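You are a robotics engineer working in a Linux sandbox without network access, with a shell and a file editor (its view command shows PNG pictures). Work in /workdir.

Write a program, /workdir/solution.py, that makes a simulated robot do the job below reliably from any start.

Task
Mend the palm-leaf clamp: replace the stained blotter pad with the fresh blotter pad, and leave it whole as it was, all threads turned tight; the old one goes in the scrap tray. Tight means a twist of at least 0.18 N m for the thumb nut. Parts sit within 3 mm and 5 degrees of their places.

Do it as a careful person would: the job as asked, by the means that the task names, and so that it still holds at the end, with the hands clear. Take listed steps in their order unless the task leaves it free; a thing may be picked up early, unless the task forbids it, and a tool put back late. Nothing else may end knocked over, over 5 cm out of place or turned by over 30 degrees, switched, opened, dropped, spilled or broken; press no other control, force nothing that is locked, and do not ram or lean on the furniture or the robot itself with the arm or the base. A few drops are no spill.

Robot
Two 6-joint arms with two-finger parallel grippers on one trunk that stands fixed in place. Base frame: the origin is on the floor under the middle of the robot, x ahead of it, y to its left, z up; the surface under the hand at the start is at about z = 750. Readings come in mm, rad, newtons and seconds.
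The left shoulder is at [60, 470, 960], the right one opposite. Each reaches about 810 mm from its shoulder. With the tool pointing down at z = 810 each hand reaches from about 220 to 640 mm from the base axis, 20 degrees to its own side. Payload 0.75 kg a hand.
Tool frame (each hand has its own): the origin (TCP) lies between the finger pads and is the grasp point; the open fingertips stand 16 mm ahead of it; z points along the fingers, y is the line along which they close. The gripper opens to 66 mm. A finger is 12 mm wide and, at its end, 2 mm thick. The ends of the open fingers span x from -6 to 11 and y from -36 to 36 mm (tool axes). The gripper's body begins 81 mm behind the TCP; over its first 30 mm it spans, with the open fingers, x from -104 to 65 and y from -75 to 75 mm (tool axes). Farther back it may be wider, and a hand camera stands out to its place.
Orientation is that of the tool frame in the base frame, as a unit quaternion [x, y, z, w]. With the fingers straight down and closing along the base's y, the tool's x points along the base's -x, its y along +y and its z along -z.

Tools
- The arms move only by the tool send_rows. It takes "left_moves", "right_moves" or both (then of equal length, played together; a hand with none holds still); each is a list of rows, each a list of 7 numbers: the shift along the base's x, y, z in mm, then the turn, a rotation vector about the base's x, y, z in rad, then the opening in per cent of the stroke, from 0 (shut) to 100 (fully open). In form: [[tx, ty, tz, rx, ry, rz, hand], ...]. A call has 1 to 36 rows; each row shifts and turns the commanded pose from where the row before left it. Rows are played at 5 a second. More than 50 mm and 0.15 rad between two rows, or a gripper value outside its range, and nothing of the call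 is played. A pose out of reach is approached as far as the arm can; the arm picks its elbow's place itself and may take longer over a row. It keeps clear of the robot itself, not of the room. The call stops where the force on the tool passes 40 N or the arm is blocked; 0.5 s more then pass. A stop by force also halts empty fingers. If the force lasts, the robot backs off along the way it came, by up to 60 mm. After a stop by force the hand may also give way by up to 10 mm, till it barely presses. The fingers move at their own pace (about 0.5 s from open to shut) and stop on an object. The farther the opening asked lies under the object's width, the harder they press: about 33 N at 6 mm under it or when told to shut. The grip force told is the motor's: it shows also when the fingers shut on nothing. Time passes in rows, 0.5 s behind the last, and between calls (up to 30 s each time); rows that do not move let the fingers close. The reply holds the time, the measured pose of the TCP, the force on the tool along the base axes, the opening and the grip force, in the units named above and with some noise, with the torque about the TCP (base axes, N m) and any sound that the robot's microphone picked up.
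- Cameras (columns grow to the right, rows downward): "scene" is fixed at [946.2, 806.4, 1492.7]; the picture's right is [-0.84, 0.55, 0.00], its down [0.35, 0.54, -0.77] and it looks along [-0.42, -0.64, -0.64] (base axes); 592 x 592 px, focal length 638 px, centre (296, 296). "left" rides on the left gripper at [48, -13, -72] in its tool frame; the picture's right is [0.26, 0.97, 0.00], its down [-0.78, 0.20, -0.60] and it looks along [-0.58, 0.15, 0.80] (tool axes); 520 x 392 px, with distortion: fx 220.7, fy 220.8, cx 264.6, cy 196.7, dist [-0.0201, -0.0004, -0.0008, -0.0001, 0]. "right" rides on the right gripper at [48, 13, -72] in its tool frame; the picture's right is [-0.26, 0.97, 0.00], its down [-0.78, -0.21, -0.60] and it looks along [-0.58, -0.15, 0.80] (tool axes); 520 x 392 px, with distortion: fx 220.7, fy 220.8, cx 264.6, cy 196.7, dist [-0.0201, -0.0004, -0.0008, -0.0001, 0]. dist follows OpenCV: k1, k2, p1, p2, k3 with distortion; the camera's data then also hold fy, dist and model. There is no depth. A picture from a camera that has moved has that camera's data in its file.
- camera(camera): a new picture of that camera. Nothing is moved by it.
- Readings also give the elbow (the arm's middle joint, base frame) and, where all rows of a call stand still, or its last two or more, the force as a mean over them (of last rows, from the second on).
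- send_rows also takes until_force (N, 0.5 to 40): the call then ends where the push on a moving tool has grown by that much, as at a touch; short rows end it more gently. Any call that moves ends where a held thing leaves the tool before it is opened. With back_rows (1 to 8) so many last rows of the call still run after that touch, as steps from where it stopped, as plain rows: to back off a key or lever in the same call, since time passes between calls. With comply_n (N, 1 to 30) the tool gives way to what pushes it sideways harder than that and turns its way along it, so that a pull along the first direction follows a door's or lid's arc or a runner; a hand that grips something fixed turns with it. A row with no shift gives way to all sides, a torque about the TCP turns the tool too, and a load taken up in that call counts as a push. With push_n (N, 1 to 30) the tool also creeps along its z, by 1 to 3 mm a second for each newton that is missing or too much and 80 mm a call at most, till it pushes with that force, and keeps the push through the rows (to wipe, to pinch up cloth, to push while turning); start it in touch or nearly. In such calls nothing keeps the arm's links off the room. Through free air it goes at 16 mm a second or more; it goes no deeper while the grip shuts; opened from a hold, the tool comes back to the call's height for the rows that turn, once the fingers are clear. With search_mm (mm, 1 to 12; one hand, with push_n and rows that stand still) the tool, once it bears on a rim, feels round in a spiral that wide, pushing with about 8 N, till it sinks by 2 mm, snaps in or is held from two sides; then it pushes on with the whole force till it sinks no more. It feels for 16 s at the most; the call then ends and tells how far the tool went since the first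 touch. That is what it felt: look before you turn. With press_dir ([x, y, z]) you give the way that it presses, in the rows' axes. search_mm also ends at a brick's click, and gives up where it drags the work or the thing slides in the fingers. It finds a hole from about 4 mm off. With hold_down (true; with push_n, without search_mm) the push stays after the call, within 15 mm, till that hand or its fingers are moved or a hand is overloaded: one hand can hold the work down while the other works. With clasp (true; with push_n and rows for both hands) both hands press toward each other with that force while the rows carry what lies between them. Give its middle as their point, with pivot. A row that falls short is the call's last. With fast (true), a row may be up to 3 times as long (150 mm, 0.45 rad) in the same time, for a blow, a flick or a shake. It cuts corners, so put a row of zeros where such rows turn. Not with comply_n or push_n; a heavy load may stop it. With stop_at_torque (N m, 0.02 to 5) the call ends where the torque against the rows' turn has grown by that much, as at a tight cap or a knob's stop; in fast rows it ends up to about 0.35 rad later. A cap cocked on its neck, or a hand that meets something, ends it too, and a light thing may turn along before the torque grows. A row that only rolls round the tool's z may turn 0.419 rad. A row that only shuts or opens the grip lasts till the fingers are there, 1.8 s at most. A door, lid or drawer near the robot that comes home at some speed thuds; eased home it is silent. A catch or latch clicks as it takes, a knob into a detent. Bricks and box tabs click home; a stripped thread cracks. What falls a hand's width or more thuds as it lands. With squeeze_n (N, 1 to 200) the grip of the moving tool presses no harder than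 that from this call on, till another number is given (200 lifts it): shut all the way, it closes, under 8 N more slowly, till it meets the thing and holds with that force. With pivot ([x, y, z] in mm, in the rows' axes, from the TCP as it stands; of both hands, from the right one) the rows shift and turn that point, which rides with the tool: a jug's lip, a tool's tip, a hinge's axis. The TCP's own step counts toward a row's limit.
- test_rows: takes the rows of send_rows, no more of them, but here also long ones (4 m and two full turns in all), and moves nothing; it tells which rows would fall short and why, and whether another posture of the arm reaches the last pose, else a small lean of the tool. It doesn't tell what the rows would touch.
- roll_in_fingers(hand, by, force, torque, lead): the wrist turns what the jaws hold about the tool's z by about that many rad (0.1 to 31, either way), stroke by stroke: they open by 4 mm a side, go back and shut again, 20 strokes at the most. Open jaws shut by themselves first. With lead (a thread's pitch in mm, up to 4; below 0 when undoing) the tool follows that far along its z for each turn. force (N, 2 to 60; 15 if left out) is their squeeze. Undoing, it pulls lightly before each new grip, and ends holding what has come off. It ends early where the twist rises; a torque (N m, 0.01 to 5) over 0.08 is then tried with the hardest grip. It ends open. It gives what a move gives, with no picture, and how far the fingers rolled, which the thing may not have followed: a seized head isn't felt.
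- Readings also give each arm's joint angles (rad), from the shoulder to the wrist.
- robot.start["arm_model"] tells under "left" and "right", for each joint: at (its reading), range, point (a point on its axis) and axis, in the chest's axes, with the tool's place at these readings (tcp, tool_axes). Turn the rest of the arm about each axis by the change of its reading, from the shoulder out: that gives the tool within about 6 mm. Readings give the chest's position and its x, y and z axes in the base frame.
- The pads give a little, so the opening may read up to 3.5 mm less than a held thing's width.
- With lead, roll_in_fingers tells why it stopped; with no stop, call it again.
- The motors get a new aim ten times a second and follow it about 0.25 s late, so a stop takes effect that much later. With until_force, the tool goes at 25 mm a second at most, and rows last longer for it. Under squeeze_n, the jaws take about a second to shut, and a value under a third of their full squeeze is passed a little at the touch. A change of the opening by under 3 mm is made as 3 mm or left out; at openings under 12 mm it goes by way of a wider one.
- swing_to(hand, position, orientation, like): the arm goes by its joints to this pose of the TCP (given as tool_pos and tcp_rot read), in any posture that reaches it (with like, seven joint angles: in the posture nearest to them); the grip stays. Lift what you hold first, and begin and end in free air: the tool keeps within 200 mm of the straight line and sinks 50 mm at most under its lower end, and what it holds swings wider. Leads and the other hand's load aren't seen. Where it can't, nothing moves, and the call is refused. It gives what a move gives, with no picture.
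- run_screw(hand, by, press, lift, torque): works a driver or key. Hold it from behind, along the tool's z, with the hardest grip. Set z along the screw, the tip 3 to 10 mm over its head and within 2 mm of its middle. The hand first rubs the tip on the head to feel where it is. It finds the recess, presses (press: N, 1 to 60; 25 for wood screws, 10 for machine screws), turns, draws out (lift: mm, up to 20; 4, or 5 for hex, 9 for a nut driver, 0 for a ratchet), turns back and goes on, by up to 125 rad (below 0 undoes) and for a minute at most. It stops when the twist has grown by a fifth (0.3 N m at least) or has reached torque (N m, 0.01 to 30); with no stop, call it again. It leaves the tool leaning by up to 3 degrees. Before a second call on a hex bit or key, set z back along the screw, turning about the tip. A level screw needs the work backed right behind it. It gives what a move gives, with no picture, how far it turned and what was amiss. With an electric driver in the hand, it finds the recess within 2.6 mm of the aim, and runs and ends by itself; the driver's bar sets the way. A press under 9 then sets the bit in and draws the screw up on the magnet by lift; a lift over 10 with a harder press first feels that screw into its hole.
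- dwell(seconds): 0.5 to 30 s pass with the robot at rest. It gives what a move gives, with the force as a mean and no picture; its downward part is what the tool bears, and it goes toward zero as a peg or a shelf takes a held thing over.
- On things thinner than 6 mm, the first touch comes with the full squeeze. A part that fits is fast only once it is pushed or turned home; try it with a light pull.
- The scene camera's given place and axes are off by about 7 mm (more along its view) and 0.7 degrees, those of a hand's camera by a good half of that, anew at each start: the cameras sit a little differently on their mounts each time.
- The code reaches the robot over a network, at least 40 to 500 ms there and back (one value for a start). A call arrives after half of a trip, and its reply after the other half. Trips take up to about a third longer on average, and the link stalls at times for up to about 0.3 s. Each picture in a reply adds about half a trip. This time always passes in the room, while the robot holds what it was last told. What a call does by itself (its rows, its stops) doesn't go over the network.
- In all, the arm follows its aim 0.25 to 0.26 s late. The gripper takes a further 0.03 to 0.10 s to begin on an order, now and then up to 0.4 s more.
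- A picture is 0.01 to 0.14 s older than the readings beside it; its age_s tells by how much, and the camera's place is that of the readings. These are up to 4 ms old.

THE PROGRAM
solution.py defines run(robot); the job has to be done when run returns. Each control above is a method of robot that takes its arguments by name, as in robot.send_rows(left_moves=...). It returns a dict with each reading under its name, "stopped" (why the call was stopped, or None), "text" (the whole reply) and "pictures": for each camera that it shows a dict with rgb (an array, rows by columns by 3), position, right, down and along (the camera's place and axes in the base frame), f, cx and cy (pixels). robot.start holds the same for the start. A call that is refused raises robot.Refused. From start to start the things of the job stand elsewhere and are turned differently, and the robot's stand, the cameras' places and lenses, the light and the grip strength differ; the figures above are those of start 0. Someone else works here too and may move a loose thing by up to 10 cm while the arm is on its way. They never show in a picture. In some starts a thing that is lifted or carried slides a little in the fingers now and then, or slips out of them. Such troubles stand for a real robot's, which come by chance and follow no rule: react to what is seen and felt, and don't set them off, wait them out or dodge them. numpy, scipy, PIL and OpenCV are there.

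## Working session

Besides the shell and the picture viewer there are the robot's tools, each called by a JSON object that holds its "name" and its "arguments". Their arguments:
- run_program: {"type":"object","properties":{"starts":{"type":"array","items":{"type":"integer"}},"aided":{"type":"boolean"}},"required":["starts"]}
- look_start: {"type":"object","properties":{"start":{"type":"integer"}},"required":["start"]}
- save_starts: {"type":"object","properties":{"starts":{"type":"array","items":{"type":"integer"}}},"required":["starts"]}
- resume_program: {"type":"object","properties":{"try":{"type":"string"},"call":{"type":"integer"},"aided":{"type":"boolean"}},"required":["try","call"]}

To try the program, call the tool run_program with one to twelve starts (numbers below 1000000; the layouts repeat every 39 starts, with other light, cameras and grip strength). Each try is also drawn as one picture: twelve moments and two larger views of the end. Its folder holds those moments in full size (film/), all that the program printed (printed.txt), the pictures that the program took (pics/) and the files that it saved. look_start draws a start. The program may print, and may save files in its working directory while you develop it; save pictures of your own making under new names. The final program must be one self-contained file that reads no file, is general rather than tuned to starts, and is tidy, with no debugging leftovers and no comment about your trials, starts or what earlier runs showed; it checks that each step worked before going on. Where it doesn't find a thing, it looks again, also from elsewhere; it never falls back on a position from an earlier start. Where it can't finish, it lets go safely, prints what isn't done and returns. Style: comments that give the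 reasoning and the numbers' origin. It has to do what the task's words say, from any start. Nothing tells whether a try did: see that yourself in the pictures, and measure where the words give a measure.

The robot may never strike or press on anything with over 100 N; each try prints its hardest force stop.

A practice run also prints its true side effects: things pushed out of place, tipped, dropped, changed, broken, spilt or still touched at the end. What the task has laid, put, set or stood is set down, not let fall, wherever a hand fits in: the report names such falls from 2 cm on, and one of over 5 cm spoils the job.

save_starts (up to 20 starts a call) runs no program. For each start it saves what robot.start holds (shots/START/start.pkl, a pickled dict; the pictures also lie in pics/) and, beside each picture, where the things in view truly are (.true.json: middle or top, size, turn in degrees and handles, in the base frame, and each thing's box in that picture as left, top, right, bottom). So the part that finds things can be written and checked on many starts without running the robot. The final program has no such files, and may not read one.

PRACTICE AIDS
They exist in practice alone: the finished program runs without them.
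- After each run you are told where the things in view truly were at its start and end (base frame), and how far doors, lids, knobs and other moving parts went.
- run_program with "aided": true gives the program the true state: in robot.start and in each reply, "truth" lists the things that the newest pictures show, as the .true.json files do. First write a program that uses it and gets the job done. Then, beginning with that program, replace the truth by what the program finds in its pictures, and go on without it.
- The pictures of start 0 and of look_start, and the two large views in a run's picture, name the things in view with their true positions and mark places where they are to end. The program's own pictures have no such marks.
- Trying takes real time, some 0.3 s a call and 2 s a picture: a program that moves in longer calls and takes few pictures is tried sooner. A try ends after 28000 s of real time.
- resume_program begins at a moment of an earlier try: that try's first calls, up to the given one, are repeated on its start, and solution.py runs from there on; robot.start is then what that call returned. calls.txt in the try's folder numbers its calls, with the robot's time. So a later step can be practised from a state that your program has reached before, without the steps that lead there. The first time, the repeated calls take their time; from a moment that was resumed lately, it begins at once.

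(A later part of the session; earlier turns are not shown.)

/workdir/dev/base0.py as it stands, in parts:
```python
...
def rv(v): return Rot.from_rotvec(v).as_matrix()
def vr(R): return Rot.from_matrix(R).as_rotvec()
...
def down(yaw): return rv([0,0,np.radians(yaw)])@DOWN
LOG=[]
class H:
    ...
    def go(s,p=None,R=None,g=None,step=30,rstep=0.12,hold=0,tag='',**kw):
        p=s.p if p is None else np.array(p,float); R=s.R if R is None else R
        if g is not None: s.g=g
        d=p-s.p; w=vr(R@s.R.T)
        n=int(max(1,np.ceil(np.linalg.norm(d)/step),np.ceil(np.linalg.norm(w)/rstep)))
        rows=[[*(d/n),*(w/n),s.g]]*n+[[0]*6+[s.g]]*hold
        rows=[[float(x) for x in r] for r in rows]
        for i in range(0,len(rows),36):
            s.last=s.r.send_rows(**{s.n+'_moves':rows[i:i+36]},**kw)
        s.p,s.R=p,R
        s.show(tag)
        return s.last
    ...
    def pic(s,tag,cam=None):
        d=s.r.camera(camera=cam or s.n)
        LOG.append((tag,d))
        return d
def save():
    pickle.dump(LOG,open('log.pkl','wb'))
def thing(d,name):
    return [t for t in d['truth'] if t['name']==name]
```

```bash
cd /workdir/runs/003_start0; ls . pics | head -40; head -c 15000 printed.txt | cut -c1-170 | sed 's/left t//; s/gap 66.0//' | grep -v "^right_\|^chest"; head -5 calls.txt
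```

```text
.:
calls.txt
film
film.png
log.pkl
pics
printed.txt
solution.py

pics:
000_left.json
000_left.png
000_right.json
000_right.png
000_scene.json
000_scene.png
002_left.json
002_left.png
004_left.json
004_left.png
007_left.json
007_left.png
009_left.json
009_left.png
010_scene.json
010_scene.png
028_left.json
028_left.png
043_left.json
043_left.png
059_left.json
059_left.png
090_left.json
090_left.png
093_left.json
093_left.png
098_left.json
098_left.png
101_left.json
101_left.png
<class 'list'> [{'name': 'blotter pad', 'centre': [410.0, 65.0, 770.0], 'size': [250.0, 50.0, 10.0], 'yaw': -90.0, 'tilt': 0, 'foot_top_z': [765.0, 775.0]}, {'name': 'dar
  1.5 cmd [ 380.   65. 1010.] err [ 0.8  0.6 -0.7] [ 0.   -0.23 -0.34] F [-8.0, 9.9, -4.4] M [-0.11, -0.16, -0.01]  0.1 None []
t: 1.5
left_tool_pos: [380.8, 65.6, 1009.3]
left_tcp_rot: [0.003, 1.0, 0.0, 0.002]
left_ft_force: [-8.0, 9.9, -4.4]
left_moment: [-0.11, -0.16, -0.01]
left_finger_gap: 66.0
left_grip_force: 0.1
left_joint angles: [0.901, 0.595, 0.0, 0.864, -0.002, 1.681, 0.894]
left_elbow: [195.0, 300.0, 1175.0]
left joints allow a turn about the tool's z of: [3.84, -2.094]
taken
dict_keys(['stopped', 'text', 'taken', 'truth', 'pictures'])
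  4.4 cmd [390.  85. 950.] err [ -0.5   0.4 -10.6] [0.68 1.33 0.33] F [9.7, -11.5, 1.7] M [0.2, 0.11, 0.01]  0.0 None []
  7.4 cmd [410.  85. 930.] err [-1.7  1.2 -0.6] [ 0.24  1.22 -0.16] F [-8.1, 9.5, -1.8] M [-0.13, -0.2, 0.02]  0.1 None []
  9.3 cmd [410.  85. 890.] err [ 0.1 -0.1  3.5] [-0.08  1.05 -0.16] F [-0.1, -0.4, 4.0] M [0.2, 0.1, 0.0]  0.1 None []
hold  11.9 cmd [410.  85. 890.] err [0.2 0.1 2.6] [-0.08  1.05 -0.16] F [-0.6, 0.2, 2.8] M [0.22, 0.12, -0.02]  0.1 None []
hold  13.5 cmd [410.  85. 890.] err [0.1 0.2 2.2] [-0.    1.13 -0.16] F [0.1, 1.1, 2.8] M [0.18, 0.05, 0.0]  0.0 None []
step0 1  14.6 cmd [411.  85. 890.] err [-1.   0.2  1.9] [-0.    1.13 -0.16] F [-1.6, 0.6, 1.8] M [0.16, 0.06, -0.04]  0.1 None []
step0 1  15.7 cmd [412.  85. 890.] err [-1.5  0.7  1.6] [-0.    1.13 -0.16] F [-2.3, 1.9, 2.6] M [0.16, 0.05, -0.05]  0.1 None []
step0 1  16.8 cmd [413.  85. 890.] err [-2.   1.5 -0.5] [ 0.16  1.3  -0.16] F [-6.5, 6.9, -0.4] M [0.04, -0.07, 0.0]  0.0 None []
step0 1  17.9 cmd [414.  85. 890.] err [-2.5  1.9 -0.5] [ 0.16  1.3  -0.16] F [-5.3, 6.0, 0.1] M [0.03, -0.06, -0.03]  0.0 None []
step0 1  19.0 cmd [415.  85. 890.] err [-2.4  1.5 -0.9] [ 0.08  1.22 -0.16] F [-7.8, 8.2, -0.9] M [-0.14, -0.22, 0.03]  0.0 None []
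step0 1  20.1 cmd [416.  85. 890.] err [-1.7  2.  -0.5] [ 0.08  1.21 -0.08] F [-8.7, 9.0, -0.4] M [-0.15, -0.18, -0.02]  0.1 None []
step0 -1  21.2 cmd [415.  85. 890.] err [-0.6  1.9 -0.5] [ 0.08  1.21 -0.08] F [-4.0, 4.1, 0.8] M [-0.01, -0.07, -0.03]  0.0 None []
step0 -1  22.4 cmd [414.  85. 890.] err [ 0.4  1.9 -0.6] [ 0.08  1.21 -0.08] F [0.8, -1.8, 1.1] M [0.18, 0.09, -0.02]  0.1 None []
step0 -1  23.5 cmd [413.  85. 890.] err [ 1.   2.2 -1.7] [ 0.16  1.3  -0.16] F [3.1, -3.9, 2.7] M [0.21, 0.16, -0.02]  0.0 None []
step0 -1  24.6 cmd [412.  85. 890.] err [ 0.9  3.1 -3.3] [ 0.41  1.54 -0.16] F [4.5, -5.1, 1.2] M [0.24, 0.13, -0.03]  0.1 None []
step0 -1  25.8 cmd [411.  85. 890.] err [ 1.2  2.6 -3.8] [ 0.41  1.54 -0.16] F [4.0, -5.5, 0.4] M [0.17, 0.07, -0.04]  0.1 None []
step0 -1  26.9 cmd [410.  85. 890.] err [ 0.7  3.  -5.3] [ 0.57  1.7  -0.16] F [6.5, -7.1, 0.7] M [0.18, 0.12, -0.04]  0.1 None []
step1 1  28.6 cmd [410.  86. 890.] err [ 0.6  2.  -5.5] [ 0.57  1.7  -0.16] F [5.0, -5.8, 0.8] M [0.18, 0.15, -0.05]  0.1 None []
step1 1  29.7 cmd [410.  87. 890.] err [-0.4  1.8 -7.4] [ 0.65  1.78 -0.16] F [6.3, -8.1, 0.2] M [0.18, 0.1, -0.02]  0.1 None []
step1 1  30.8 cmd [410.  88. 890.] err [-1.6  1.9 -9.8] [ 0.89  2.03 -0.16] F [8.4, -9.8, 0.1] M [0.22, 0.13, -0.01]  0.1 None []
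step1 1  32.0 cmd [410.  89. 890.] err [-1.6  0.9 -9.7] [ 0.89  2.03 -0.16] F [7.3, -7.9, -1.6] M [0.1, 0.08, -0.01]  0.0 None []
step1 1  33.1 cmd [410.  90. 890.] err [ -2.3   1.8 -11.6] [ 1.05  2.19 -0.16] F [9.6, -10.7, -1.3] M [0.25, 0.13, 0.05]  0.1 None []
step1 1  34.5 cmd [410.  91. 890.] err [ -2.1   1.9 -12.6] [ 1.05  2.19 -0.08] F [9.1, -9.6, -0.5] M [0.18, 0.04, 0.0]  0.1 None []
step1 -1  35.6 cmd [410.  90. 890.] err [ -2.    2.9 -12.3] [ 1.05  2.19 -0.08] F [-0.7, 0.7, -4.1] M [-0.18, -0.18, 0.02]  0.1 None []
step1 -1  36.7 cmd [410.  89. 890.] err [ -1.9   3.9 -11.9] [ 1.05  2.19 -0.  ] F [-0.8, 1.0, -3.7] M [-0.13, -0.15, -0.01]  0.0 None []
step1 -1  37.8 cmd [410.  88. 890.] err [ -1.4   4.1 -10.9] [ 0.89  2.03 -0.08] F [-2.3, 2.7, -3.2] M [-0.12, -0.13, -0.02]  0.0 None []
step1 -1  39.0 cmd [410.  87. 890.] err [-0.6  3.8 -8.3] [ 0.73  1.86 -0.16] F [-3.2, 4.4, -3.5] M [-0.13, -0.16, 0.0]  0.1 None []
step1 -1  40.1 cmd [410.  86. 890.] err [-0.7  4.5 -7.7] [ 0.65  1.78 -0.16] F [-2.7, 2.9, -2.0] M [-0.19, -0.18, 0.02]  0.1 None []
step1 -1  41.2 cmd [410.  85. 890.] err [-0.9  3.7 -6.4] [ 0.57  1.7  -0.16] F [-4.1, 5.4, -1.5] M [-0.14, -0.17, -0.03]  0.1 None []
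step2 1  42.9 cmd [410.  85. 891.] err [-1.3  3.8 -7.1] [ 0.65  1.78 -0.16] F [-3.9, 4.4, -2.6] M [-0.14, -0.16, -0.01]  0.2 None []
step2 1  44.1 cmd [410.  85. 892.] err [-1.4  3.9 -7.7] [ 0.65  1.78 -0.16] F [-1.6, 2.8, -3.4] M [-0.12, -0.22, -0.04]  0.1 None []
step2 1  45.2 cmd [410.  85. 893.] err [-0.8  3.6 -7.4] [ 0.57  1.7  -0.16] F [-3.3, 3.8, -2.8] M [-0.2, -0.19, 0.01]  0.0 None []
step2 1  46.3 cmd [410.  85. 894.] err [-0.7  3.5 -8.2] [ 0.57  1.7  -0.16] F [-1.0, 1.8, -1.9] M [-0.15, -0.19, -0.01]  0.1 None []
step2 1  47.4 cmd [410.  85. 895.] err [-1.3  3.7 -8.6] [ 0.73  1.86 -0.16] F [-2.8, 4.0, -3.3] M [-0.2, -0.17, -0.01]  0.1 None []
step2 1  48.5 cmd [410.  85. 896.] err [-1.3  3.7 -9.2] [ 0.73  1.86 -0.16] F [-1.2, 1.3, -3.0] M [-0.21, -0.21, -0.05]  0.1 None []
step2 -1  49.6 cmd [410.  85. 895.] err [-1.1  3.4 -7.8] [ 0.65  1.78 -0.16] F [-1.0, -0.1, -2.8] M [-0.05, -0.05, -0.02]  0.0 None []
step2 -1  50.8 cmd [410.  85. 894.] err [-1.1  3.3 -6.6] [ 0.65  1.78 -0.16] F [0.8, -0.6, -1.3] M [0.0, 0.02, 0.0]  0.1 None []
step2 -1  51.9 cmd [410.  85. 893.] err [-1.1  3.2 -5.5] [ 0.65  1.78 -0.16] F [2.0, -1.1, -0.1] M [0.15, 0.11, -0.03]  0.0 None []
step2 -1  53.0 cmd [410.  85. 892.] err [-0.8  3.  -4.4] [ 0.41  1.7  -0.16] F [2.6, -3.4, -0.4] M [0.21, 0.15, 0.01]  0.0 None []
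step2 -1  54.1 cmd [410.  85. 891.] err [-0.7  2.8 -3.4] [ 0.32  1.62 -0.16] F [0.9, -1.7, 1.1] M [0.22, 0.16, 0.01]  0.0 None []
step2 -1  55.2 cmd [410.  85. 890.] err [-0.5  2.5 -2.4] [ 0.32  1.62 -0.16] F [-1.3, -0.4, 0.6] M [0.21, 0.22, 0.02]  0.1 None []
rot0 1  57.0 cmd [410.  85. 890.] err [-0.4  3.5 -1.6] [-0.27  1.54  0.01] F [-7.5, 7.5, -1.1] M [-0.2, -0.1, 0.03]  0.0 None []
rot0 1  58.1 cmd [410.  85. 890.] err [ 0.9  3.3 -1. ] [-0.54  1.46  0.19] F [-7.8, 8.4, -0.6] M [-0.22, -0.14, -0.01]  0.1 None []
rot0 1  59.3 cmd [410.  85. 890.] err [ 0.1  2.8 -0.6] [-0.25  1.29  0.2 ] F [-7.7, 9.0, -0.9] M [-0.2, -0.12, 0.02]  0.1 None []
rot0 1  60.4 cmd [410.  85. 890.] err [ 0.5  3.5 -0.1] [-0.43  1.29  0.29] F [-7.3, 9.2, -0.6] M [-0.22, -0.1, -0.04]  0.0 None []
rot0 -1  61.5 cmd [410.  85. 890.] err [ 0.2  1.9 -2.3] [0.08 1.29 0.28] F [4.0, -4.3, 1.7] M [0.2, 0.07, -0.01]  0.1 None []
rot0 -1  62.6 cmd [410.  85. 890.] err [-1.   1.1 -4.8] [ 0.59  1.62 -0.13] F [6.0, -5.8, 0.4] M [0.2, 0.08, -0.01]  0.0 None []
rot0 -1  63.7 cmd [410.  85. 890.] err [ -1.1   1.8 -10. ] [ 0.86  2.19 -0.14] F [8.5, -7.7, 0.5] M [0.24, 0.11, -0.02]  0.1 None []
rot0 -1  64.8 cmd [410.  85. 890.] err [ -2.3   1.4 -12.7] [ 1.13  2.43 -0.32] F [10.6, -11.2, -1.5] M [0.28, 0.13, -0.01]  0.1 None []
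rot1 1  65.9 cmd [410.  85. 890.] err [ -2.8   2.7 -12. ] [ 0.97  2.08 -0.17] F [-1.4, 0.7, -4.1] M [-0.13, -0.21, 0.04]  0.0 None []
rot1 1  67.1 cmd [410.  85. 890.] err [-2.2  3.4 -8.8] [ 0.89  1.65 -0.1 ] F [-4.2, 2.9, -2.9] M [-0.15, -0.22, 0.01]  0.1 None []
rot1 1  68.2 cmd [410.  85. 890.] err [-1.6  2.4 -2.7] [ 0.24  1.3  -0.09] F [-7.2, 7.8, -1.0] M [-0.13, -0.24, 0.03]  0.0 None []
rot1 1  69.3 cmd [410.  85. 890.] err [-1.   2.4 -0.2] [-0.08  0.94 -0.08] F [-8.5, 8.6, -1.2] M [-0.12, -0.23, 0.02]  0.1 None []
rot1 -1  70.5 cmd [410.  85. 890.] err [ 0.   2.3 -1.8] [-0.16  1.7  -0.08] F [3.4, -3.9, 1.5] M [0.11, 0.2, 0.01]  0.1 None []
rot1 -1  71.6 cmd [410.  85. 890.] err [-0.2  1.9 -5.2] [ 0.32  1.89 -0.09] F [6.3, -6.4, 1.4] M [0.13, 0.22, 0.0]  0.1 None []
rot1 -1  72.8 cmd [410.  85. 890.] err [ -0.6   3.7 -12.2] [ 0.57  2.48 -0.  ] F [10.0, -9.5, -0.9] M [0.11, 0.23, -0.03]  0.0 None []
rot1 -1  73.9 cmd [410.  85. 890.] err [ -0.7   3.9 -12.6] [0.81 2.43 0.16] F [10.7, -11.7, -1.3] M [0.15, 0.21, 0.0]  0.0 None []
rot2 1  75.0 cmd [410.  85. 890.] err [ -0.9   3.3 -12.3] [ 0.71  2.19 -0.03] F [7.0, -7.9, -1.1] M [0.11, 0.23, 0.0]  0.0 None []
rot2 1  76.1 cmd [410.  85. 890.] err [ -1.    3.3 -12.1] [ 0.85  2.2  -0.06] F [2.2, -2.2, -2.9] M [-0.21, -0.17, -0.05]  0.1 None []
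rot2 1  77.3 cmd [410.  85. 890.] err [ -1.5   3.6 -11.2] [ 0.91  2.29 -0.08] F [-1.1, 1.7, -3.5] M [-0.2, -0.14, 0.01]  0.0 None []
rot2 1  78.4 cmd [410.  85. 890.] err [ -0.7   2.8 -11.3] [ 0.66  2.05 -0.19] F [9.4, -9.1, -1.3] M [0.16, 0.2, -0.01]  0.1 None []
rot2 -1  79.5 cmd [410.  85. 890.] err [ -0.8   2.8 -11.1] [0.76 1.96 0.4 ] F [4.6, -4.8, -2.5] M [-0.12, -0.03, 0.03]  0.1 None []
rot2 -1  80.7 cmd [410.  85. 890.] err [ -0.8   2.8 -10.9] [0.61 1.96 0.51] F [4.6, -4.5, -2.0] M [-0.05, 0.01, -0.02]  0.1 None []
rot2 -1  81.8 cmd [410.  85. 890.] err [ -0.4   2.6 -10.6] [0.71 2.03 0.3 ] F [5.6, -5.8, -1.1] M [-0.01, 0.03, 0.02]  0.1 None []
rot2 -1  82.9 cmd [410.  85. 890.] err [ -0.4   2.6 -10.5] [0.57 2.03 0.16] F [-1.3, 0.6, -2.2] M [-0.12, -0.07, 0.0]  0.0 None []
  84.8 cmd [410.  85. 890.] err [ -0.4   2.5 -10.1] [0.65 1.94 0.16] F [3.6, -4.8, -1.0] M [0.01, 0.05, 0.0] gap 33.0 0.0 None []
  87.3 cmd [410.  85. 890.] err [-0.7  2.7 -9.8] [0.65 1.94 0.16] F [4.0, -4.2, -1.6] M [0.0, 0.01, 0.02] gap 0.0 26.0 None []
  90.0 cmd [410.  85. 890.] err [-0.8  2.7 -9.4] [0.49 1.94 0.16] F [5.3, -5.4, -0.4] M [0.12, 0.15, 0.01]  0.0 None []
  93.7 cmd [410.  65. 930.] err [ 0.3  2.7 -1. ] [ 0.23 -0.23 -0.11] F [-8.4, 10.0, -1.8] M [-0.22, -0.11, -0.02]  0.1 None []
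  97.6 cmd [410.  65. 930.] err [-0.1  2.6 -0.2] [ 1.62 -0.16 -0.32] F [-7.3, 8.6, -0.9] M [-0.11, -0.1, -0.06]  0.1 None []
  99.6 cmd [410.  65. 890.] err [0.9 0.7 3.8] [ 1.21 -0.4  -0.08] F [1.0, -1.0, 4.2] M [0.14, 0.08, 0.0]  0.1 None []
  103.9 cmd [410.  65. 950.] err [ -0.6   1.4 -16.3] [1.37 1.03 0.34] F [0.7, -1.2, -5.4] M [-0.25, -0.1, 0.02]  0.1 None []
  105.7 cmd [290.  65. 950.] err [ 0.9 -0.3 -8.3] [ 1.26  0.34 -0.11] F [5.6, -10.6, 0.2] M [0.18, 0.16, 0.04]  0.0 None []
  107.6 cmd [290.  65. 820.] err [0.1 0.6 6.1] [-0.23 -0.46 -0.11] F [1.1, -1.6, 3.9] M [0.16, 0.13, 0.0]  0.1 None []
  109.5 cmd [310.  65. 790.] err [-2.8  6.   2.2] [ 0.46 -0.11  0.23] F [-4.5, 6.1, 2.6] M [0.2, 0.12, -0.01]  0.0 None []
  112.7 cmd [ 290.   65. 1000.] err [  1.8   2.2 -12.5] [1.38 0.46 0.  ] F [0.9, -2.2, -4.5] M [-0.14, -0.14, -0.04]  0.1 None []
  115.4 cmd [ 300.  300. 1050.] err [ 4.  -1.4  1.7] [-0.11 -0.23  0.23] F [6.7, -3.9, 2.0] M [-0.1, -0.24, 0.05]  0.1 None []
 right t 117.5 cmd [ 420. -200.  950.] err [-2.4  0.6  3.2] [ 0.34 -0.23 -0.46] F [-0.8, -0.4, 2.0] M [-0.05, 0.25, -0.01]  0.1 None []
 right t 121.9 cmd [ 450. -200.  900.] err [-3.9 -0.9  1.4] [0.08 1.38 0.16] F [-0.8, -0.8, 1.7] M [-0.15, 0.21, 0.03]  0.0 None []
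 right t 124.1 cmd [ 494. -174.  830.] err [-7.1 -4.4  0.4] [-0.08  1.86  0.16] F [-7.8, -5.0, 1.4] M [-0.18, 0.16, -0.04]  0.1 None []
 right t 126.6 cmd [ 450. -200.  950.] err [ 1.1  0.4 -9.7] [-0.16  1.94  0.16] F [9.4, 5.8, -0.7] M [0.08, -0.16, -0.01]  0.0 None []
1 1.5 s send_rows
2 2.0 s camera
3 4.4 s send_rows
4 4.9 s camera
5 7.4 s send_rows
```

```bash
cd /workdir; cat > dev/mont.py <<'E'
import pickle,cv2,numpy as np,sys
def mont(ims,cols,out,sc=1.0):
    ims=[cv2.resize(i,None,fx=sc,fy=sc,interpolation=cv2.INTER_CUBIC if sc>1 else cv2.INTER_AREA) for i in ims]
    h=max(i.shape[0] for i in ims); w=max(i.shape[1] for i in ims)
    rows=(len(ims)+cols-1)//cols
    o=np.zeros((rows*h,cols*w,3),np.uint8)
    for k,i in enumerate(ims): o[k//cols*h:k//cols*h+i.shape[0],k%cols*w:k%cols*w+i.shape[1]]=i
    cv2.imwrite(out,o)
if __name__=='__main__':
    log=pickle.load(open(sys.argv[1]+'/log.pkl','rb')); cols=int(sys.argv[2]); sc=float(sys.argv[3]); tags=sys.argv[4:]
    ims=[]
    for t,d in log:
        if tags and t not in tags: continue
        for c,p in d['pictures'].items():
            im=p['rgb'][...,::-1].copy(); cv2.putText(im,t,(3,15),0,.5,(0,255,255),1); ims.append(im)
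    mont(ims,cols,'/workdir/v/a.png',sc)
E
python dev/mont.py runs/003_start0 3 1.2 a0 a2 a3 g50 g0 c1 text text2 r2
```

```text
(no output)
```

View /workdir/v/a.png

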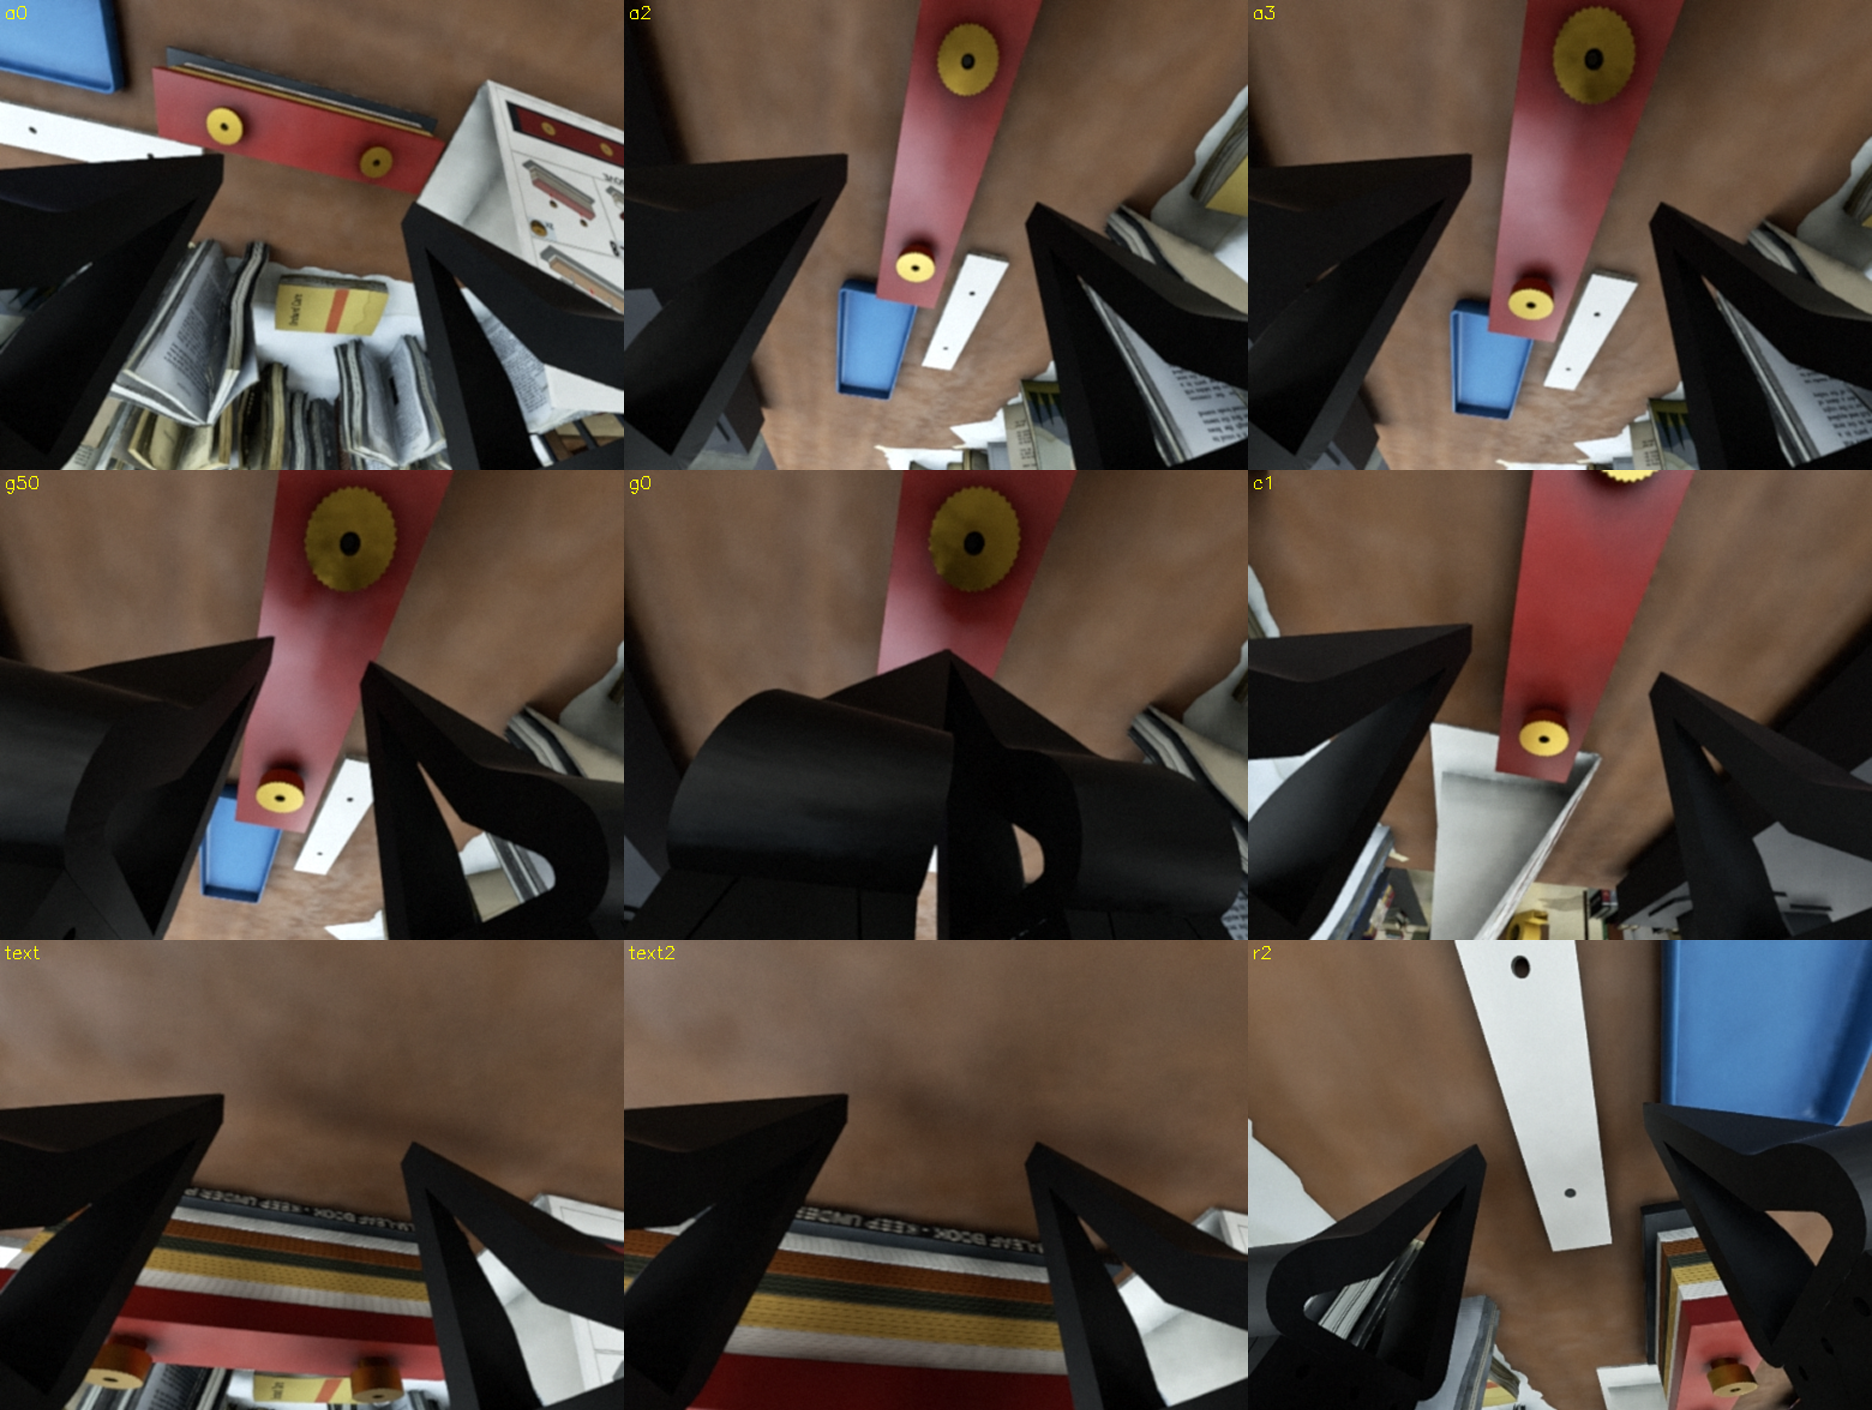

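```bash
cd /workdir; python - <<'E'
import pickle,cv2,numpy as np
import sys; sys.path.insert(0,'dev')
from mont import mont
D=[pickle.load(open(f'shots/{s}/start.pkl','rb')) for s in range(39)]
ims=[]
for h in ['left','right']:
    m=np.mean([(d['pictures'][h]['rgb'].max(2)<45) for d in D],0)
    ims.append(cv2.cvtColor((m*255).astype('u1'),cv2.COLOR_GRAY2BGR)[60:300,130:410])
for s in [1,2,5,9,16,22]:
    h='left' if s%2 else 'right'
    g=(255*(D[s]['pictures'][h]['rgb'][60:300,130:410,::-1]/255.)**0.5).astype('u1'); ims.append(g)
mont(ims,4,'v/a.png',1.7)
# arm model constancy
for s in [0,5,9]:
  for h in ['left','right']:
    m=D[s]['arm_model'][h]; P=np.array(m['point']); 
    print(h,np.round(np.linalg.norm(np.diff(np.vstack([P,m['tcp']]),axis=0),axis=1),1), np.array(m['tcp'])+D[s]['chest position']-D[s][h+'_tool_pos'])
from scipy.spatial.transform import Rotation as Rot
def fk(m,q):
    R=np.eye(3); t=np.zeros(3)
    for i in range(7):
        a=np.array(m['axis'][i]); p=np.array(m['point'][i])
        Ri=Rot.from_rotvec(a*(q[i]-m['at'][i])).as_matrix()
        t=t+R@(p-Ri@p); R=R@Ri
    return R@m['tcp']+t+[0,0,960],R@np.array(m['tool_axes']).T
for h in ['left','right']:
    E=[]
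    for d in D:
        p,R=fk(D[0]['arm_model'][h],d[h+'_joint angles'])
        E.append([*(p-d[h+'_tool_pos']),*np.degrees(Rot.from_matrix(R@Rot.from_quat(d[h+'_tcp_rot']).as_matrix().T).as_rotvec())])
    print(np.round(np.mean(E,0),2),np.round(np.std(E,0),2))
    m=D[0]['arm_model'][h]
    # zero pose
    R=np.eye(3); t=np.zeros(3)
    for i in range(7):
        a=np.array(m['axis'][i]); p=np.array(m['point'][i])
        print(i,np.round(R@p+t,1),np.round(R@a,3))
        Ri=Rot.from_rotvec(a*(-m['at'][i])).as_matrix()
        t=t+R@(p-Ri@p); R=R@Ri
    print(np.round(R@m['tcp']+t,1),np.round(R@np.array(m['tool_axes']).T,3))
E
```

```text
left [ 48.    0.  305.8 200.  100.  104.7  95. ] [ 0.   0.1 -0.1]
right [ 48.1   0.  305.9 200.  100.1 104.7  95. ] [-5.68434189e-14 -1.00000000e-01  0.00000000e+00]
left [ 48.1   0.  305.9 200.   99.9 104.7  95. ] [-0.1  0.1  0.2]
right [ 48.    0.  305.8 200.  100.  104.7  95. ] [ 3.00000000e-01 -1.00000000e-01  1.13686838e-13]
left [ 48.1   0.  305.8 200.1 100.  104.8  95. ] [ 0.1  0.  -0.3]
right [ 48.1   0.  305.9 200.1 100.  104.7  95. ] [5.68434189e-14 1.00000000e-01 0.00000000e+00]
[-0.04  0.04 -0.04  0.01  0.04  0.02] [0.3  0.21 0.31 0.06 0.06 0.06]
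0 [ 60. 470. -48.] [ 0.  0. -1.]
1 [ 60. 470.   0.] [-0.  1.  0.]
2 [ 60. 470.   0.] [0. 0. 0.]
3 [119.5 470.  300. ] [-0.  1.  0.]
4 [119.5 470.  500. ] [ 0. -0. -1.]
5 [119.5 470.  600. ] [-0.  1.  0.]
6 [119.5 470.  704.7] [ 0.  0. -1.]
[119.4 470.  799.7] [[ 1.     0.001 -0.001]
 [-0.001  1.    -0.   ]
 [ 0.001 -0.     1.   ]]
[ 0.02 -0.04 -0.1  -0.04  0.04 -0.02] [0.3  0.16 0.3  0.06 0.06 0.05]
0 [  60.  -470.   -48.1] [0. 0. 1.]
1 [  60. -470.    0.] [-0.  1.  0.]
2 [  60. -470.    0.] [0. 0. 0.]
3 [ 119.6 -470.   300. ] [-0.  1.  0.]
4 [ 119.7 -470.   500. ] [0. 0. 1.]
5 [ 119.7 -470.   600. ] [-0.  1.  0.]
6 [ 119.8 -470.1  704.8] [ 0. -0.  1.]
[ 119.7 -470.1  799.8] [[ 1.    -0.001 -0.001]
 [ 0.001  1.    -0.   ]
 [ 0.001  0.     1.   ]]
```

View /workdir/v/a.png

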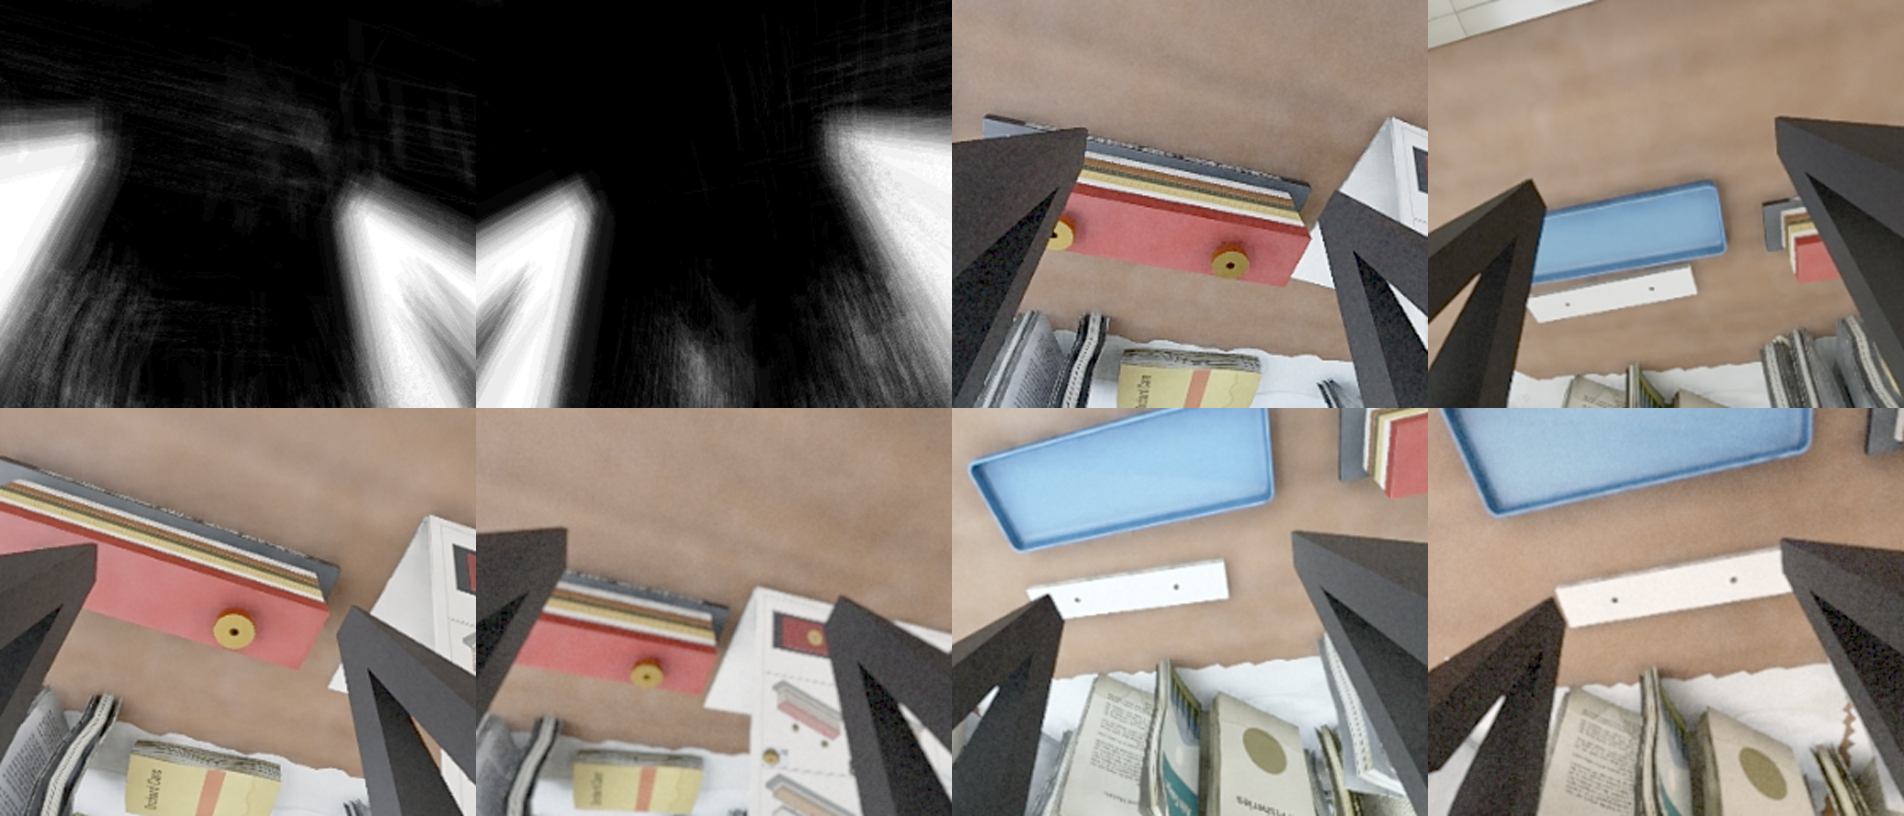

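```bash
cd /workdir
python - <<'E'
import pickle,cv2,numpy as np
import sys; sys.path.insert(0,'dev')
from mont import mont
log=dict(pickle.load(open('runs/003_start0/log.pkl','rb')))
ims=[]
for t in ['text2','g50','g0']:
    im=log[t]['pictures']['left']['rgb'][...,::-1]
    g=(255*(im/255.)**0.45).astype('u1')[100:392,90:450]
    g=cv2.resize(g,None,fx=2.6,fy=2.6,interpolation=cv2.INTER_CUBIC)
    for u in range(100,450,50): cv2.putText(g,str(u),(int((u-90+.5)*2.6),12),0,.4,(0,255,255)); cv2.line(g,(int((u-90+.5)*2.6),0),(int((u-90+.5)*2.6),20),(0,255,255))
    for v in range(100,392,50): cv2.putText(g,str(v),(0,int((v-100+.5)*2.6)),0,.4,(0,255,255)); cv2.line(g,(0,int((v-100+.5)*2.6)),(20,int((v-100+.5)*2.6)),(0,255,255))
    ims.append(g)
mont(ims[:2],2,'v/a.png',1)
E
```

```text
(no output)
```

View /workdir/v/a.png

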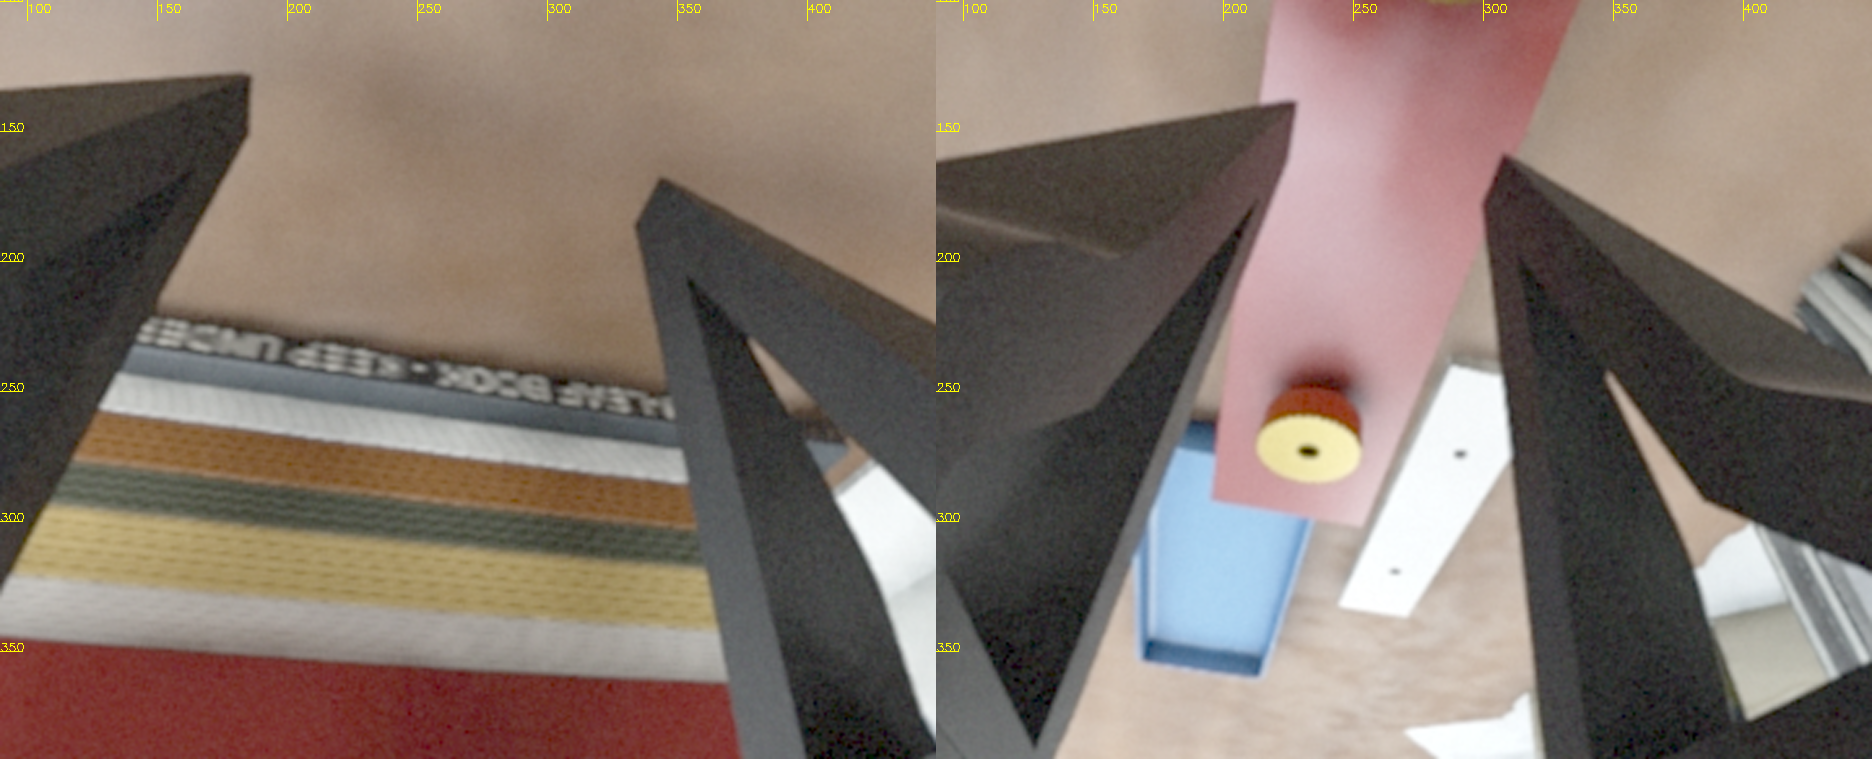

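```bash
cd /workdir; cat > dev/kin0.py <<'E'
J6=[0,1,3,4,5,6]
class Kin:
    def __init__(s,start,h):
        m=start['arm_model'][h]
        s.a=np.array(m['axis'])[J6]; s.a/=np.linalg.norm(s.a,axis=1)[:,None]
        s.pt=np.array(m['point'])[J6]+[0,0,960]; s.at=np.array(m['at'])[J6]
        s.p0=np.array(m['tcp'])+[0,0,960]; s.R0=Rot.from_matrix(np.array(m['tool_axes']).T).as_matrix()
    def fk(s,q,jac=False):
        R=np.eye(3); t=np.zeros(3); A=[];P=[]
        for i in range(6):
            A.append(R@s.a[i]); P.append(R@s.pt[i]+t)
            Ri=rv(s.a[i]*(q[i]-s.at[i])); t=t+R@(s.pt[i]-Ri@s.pt[i]); R=R@Ri
        p=R@s.p0+t
        if jac:
            A=np.array(A);P=np.array(P)
            return p,R@s.R0,np.vstack([np.cross(A,p-P).T,A.T])
        return p,R@s.R0
    def ik(s,p,R,q):
        q=np.array(q,float)
        for _ in range(30):
            p1,R1,J=s.fk(q,True)
            e=np.r_[p-p1,vr(R@R1.T)]
            d=np.linalg.solve(J,e); q+=d*min(1,0.3/max(1e-9,np.abs(d).max()))
            if np.abs(d).max()<1e-7: break
        return q
E
cat > dev/e2.py <<'E'
def run(robot):
    L=H(robot,'left'); R=H(robot,'right')
    bed=np.array(thing(robot.start,'clamp bed')[0]['centre']); bed[2]=750
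    LOG.append(('start',robot.start))
    REC=[]
    def rec(h,tag,pic=True):
        d=h.pic(tag) if pic else {}
        if pic: LOG.pop()
        REC.append(dict(tag=tag,hand=h.n,cmd=(h.p.copy(),h.R.copy()),last={k:v for k,v in h.last.items() if k not in('truth','text')},pic=d.get('pictures',{}).get(h.n)))
    K=Kin(robot.start,'left')
    L.go(bed+[-30,20,260],down(0)); rec(L,'far')
    L.go(bed+[0,30,190],down(-90)); rec(L,'far')
    L.go(bed+[0,30,155]); rec(L,'near')
    q=K.ik(L.p,L.R,np.array(L.last['left_joint angles'])[J6])
    for j,st in enumerate([.003,.005,.005,.008,.008,.008]):
        for k,sg in enumerate([1]*5+[-1]*10+[1]*5):
            q[j]+=sg*st
            L.go(*K.fk(q)); rec(L,f'j{j}',pic=k%2==0)
    rng=np.random.default_rng(0)
    for i in range(24):
        yaw=[-90,-90,-90,-45,0,45,90,90][i//3]
        Rr=rv(np.radians(rng.uniform(-8,8,3)))@down(yaw)
        p=bed+[rng.uniform(-40,10),rng.uniform(-10,50),rng.uniform(160,220)]-Rr[:,0]*(-10)
        if abs(yaw)<80: p+=[-50,0,20]
        L.go(p,Rr); rec(L,'rand')
    L.go(bed+[-60,30,220],down(0))
    L.go([290,bed[1],850],down(0))
    for g in [100,75,50,25,0,50,100]:
        L.go(g=g,hold=3); rec(L,'gap')
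    L.go([290,bed[1],1050]); L.go([260,330,1050])
    R.go([290,-150,900],down(0))
    for g in [100,75,50,25,0,50,100]:
        R.go(g=g,hold=3); rec(R,'gap')
    for i in range(12):
        Rr=rv(np.radians(rng.uniform(-8,8,3)))@down([0,45,90][i//4])
        R.go([bed[0]+rng.uniform(-60,0),rng.uniform(-160,-100),rng.uniform(900,980)],Rr); rec(R,'rand')
    LOG.append(('rec',REC))
    save()
E
cat dev/base0.py dev/kin0.py dev/e2.py | sed 's/^        s.show(tag)/        pass/' > solution.py
```

```text
(no output)
```

{"name": "run_program", "arguments": {"starts": [0,1], "aided": true}}

```text
start 0: the program ran to its end; ended at 305 s after 291 calls; force stops 0; side effects: none; picture: runs/004_start0/film.png
truly, at the start (base frame, mm): blotter pad middle [410.0, 65.0, 770.0], turned -90.0 degrees; dark leaf bundle middle [410.0, 65.0, 781.0], turned -90.0 degrees; fresh blotter pad middle [494.0, -174.0, 755.0], turned -91.0 degrees; pale leaf bundle middle [410.0, 65.0, 804.0], turned -90.0 degrees; blotter pad middle [410.0, 65.0, 816.0], turned -90.0 degrees; clamp board middle [410.0, 65.0, 829.0], turned -90.0 degrees; thumb nut middle [410.0, 130.0, 845.0], turned -90.0 degrees; thumb nut middle [410.0, 0.0, 845.0], turned -90.0 degrees; stained blotter pad middle [410.0, 65.0, 793.0], turned -90.0 degrees; scrap top [380.0, -275.0, 754.0], turned -90.0 degrees; clamp bed middle [410.0, 65.0, 797.0], turned -90.0 degrees; leaflet middle [428.0, 453.0, 883.0], turned -91.0 degrees; scrap tray middle [380.0, -275.0, 761.0], turned -90.0 degrees; fanned book middle [680.0, -12.0, 853.0], turned -71.0 degrees; toppled book middle [718.0, 175.0, 765.0], turned -174.0 degrees
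truly, at the end (base frame, mm): blotter pad middle [410.0, 65.0, 770.0], turned -90.0 degrees; dark leaf bundle middle [410.0, 65.0, 781.0], turned -90.0 degrees; fresh blotter pad middle [494.0, -174.0, 755.0], turned -91.0 degrees; pale leaf bundle middle [410.0, 65.0, 804.0], turned -90.0 degrees; blotter pad middle [410.0, 65.0, 816.0], turned -90.0 degrees; clamp board middle [410.0, 65.0, 829.0], turned -90.0 degrees; thumb nut middle [410.0, 130.0, 845.0], turned -90.0 degrees; thumb nut middle [410.0, 0.0, 845.0], turned -90.0 degrees; stained blotter pad middle [410.0, 65.0, 793.0], turned -90.0 degrees; scrap top [380.0, -275.0, 754.0], turned -90.0 degrees; scrap tray middle [380.0, -275.0, 761.0], turned -90.0 degrees; clamp bed middle [410.0, 65.0, 797.0], turned -90.0 degrees; leaflet middle [428.0, 453.0, 883.0], turned -91.0 degrees; fanned book middle [680.0, -12.0, 853.0], turned -71.0 degrees; fanned book middle [710.0, -352.0, 865.0], turned -53.0 degrees; fanned book middle [820.0, -220.0, 855.0], turned -32.0 degrees

start 1: the program ran to its end; ended at 215 s after 291 calls; force stops 0; side effects: none; picture: runs/004_start1/film.png
truly, at the start (base frame, mm): blotter pad middle [460.0, 115.0, 770.0], turned -90.0 degrees; dark leaf bundle middle [460.0, 115.0, 781.0], turned -90.0 degrees; fresh blotter pad middle [580.0, -292.0, 755.0], turned 85.0 degrees; pale leaf bundle middle [460.0, 115.0, 804.0], turned -90.0 degrees; blotter pad middle [460.0, 115.0, 816.0], turned -90.0 degrees; clamp board middle [460.0, 115.0, 829.0], turned -90.0 degrees; thumb nut middle [460.0, 180.0, 845.0], turned -90.0 degrees; thumb nut middle [460.0, 50.0, 845.0], turned -90.0 degrees; stained blotter pad middle [460.0, 115.0,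 793.0], turned -90.0 degrees; scrap top [430.0, -225.0, 754.0], turned -90.0 degrees; clamp bed middle [460.0, 115.0, 797.0], turned -90.0 degrees; scrap tray middle [430.0, -225.0, 761.0], turned -90.0 degrees; fanned book middle [730.0, 38.0, 853.0], turned -71.0 degrees; leaflet middle [468.0, 501.0, 883.0], turned -96.0 degrees
truly, at the end (base frame, mm): blotter pad middle [460.0, 115.0, 770.0], turned -90.0 degrees; dark leaf bundle middle [460.0, 115.0, 781.0], turned -90.0 degrees; fresh blotter pad middle [580.0, -292.0, 755.0], turned 85.0 degrees; pale leaf bundle middle [460.0, 115.0, 804.0], turned -90.0 degrees; blotter pad middle [460.0, 115.0, 816.0], turned -90.0 degrees; clamp board middle [460.0, 115.0, 829.0], turned -90.0 degrees; thumb nut middle [460.0, 180.0, 845.0], turned -90.0 degrees; thumb nut middle [460.0, 50.0, 845.0], turned -90.0 degrees; stained blotter pad middle [460.0, 115.0, 793.0], turned -90.0 degrees; scrap top [430.0, -225.0, 754.0], turned -90.0 degrees; scrap tray middle [430.0, -225.0, 761.0], turned -90.0 degrees; clamp bed middle [460.0, 115.0, 797.0], turned -90.0 degrees; leaflet middle [468.0, 501.0, 883.0], turned -96.0 degrees; fanned book middle [730.0, 38.0, 853.0], turned -71.0 degrees; fanned book middle [760.0, -302.0, 865.0], turned -53.0 degrees; fanned book middle [870.0, -170.0, 855.0], turned -32.0 degrees
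```

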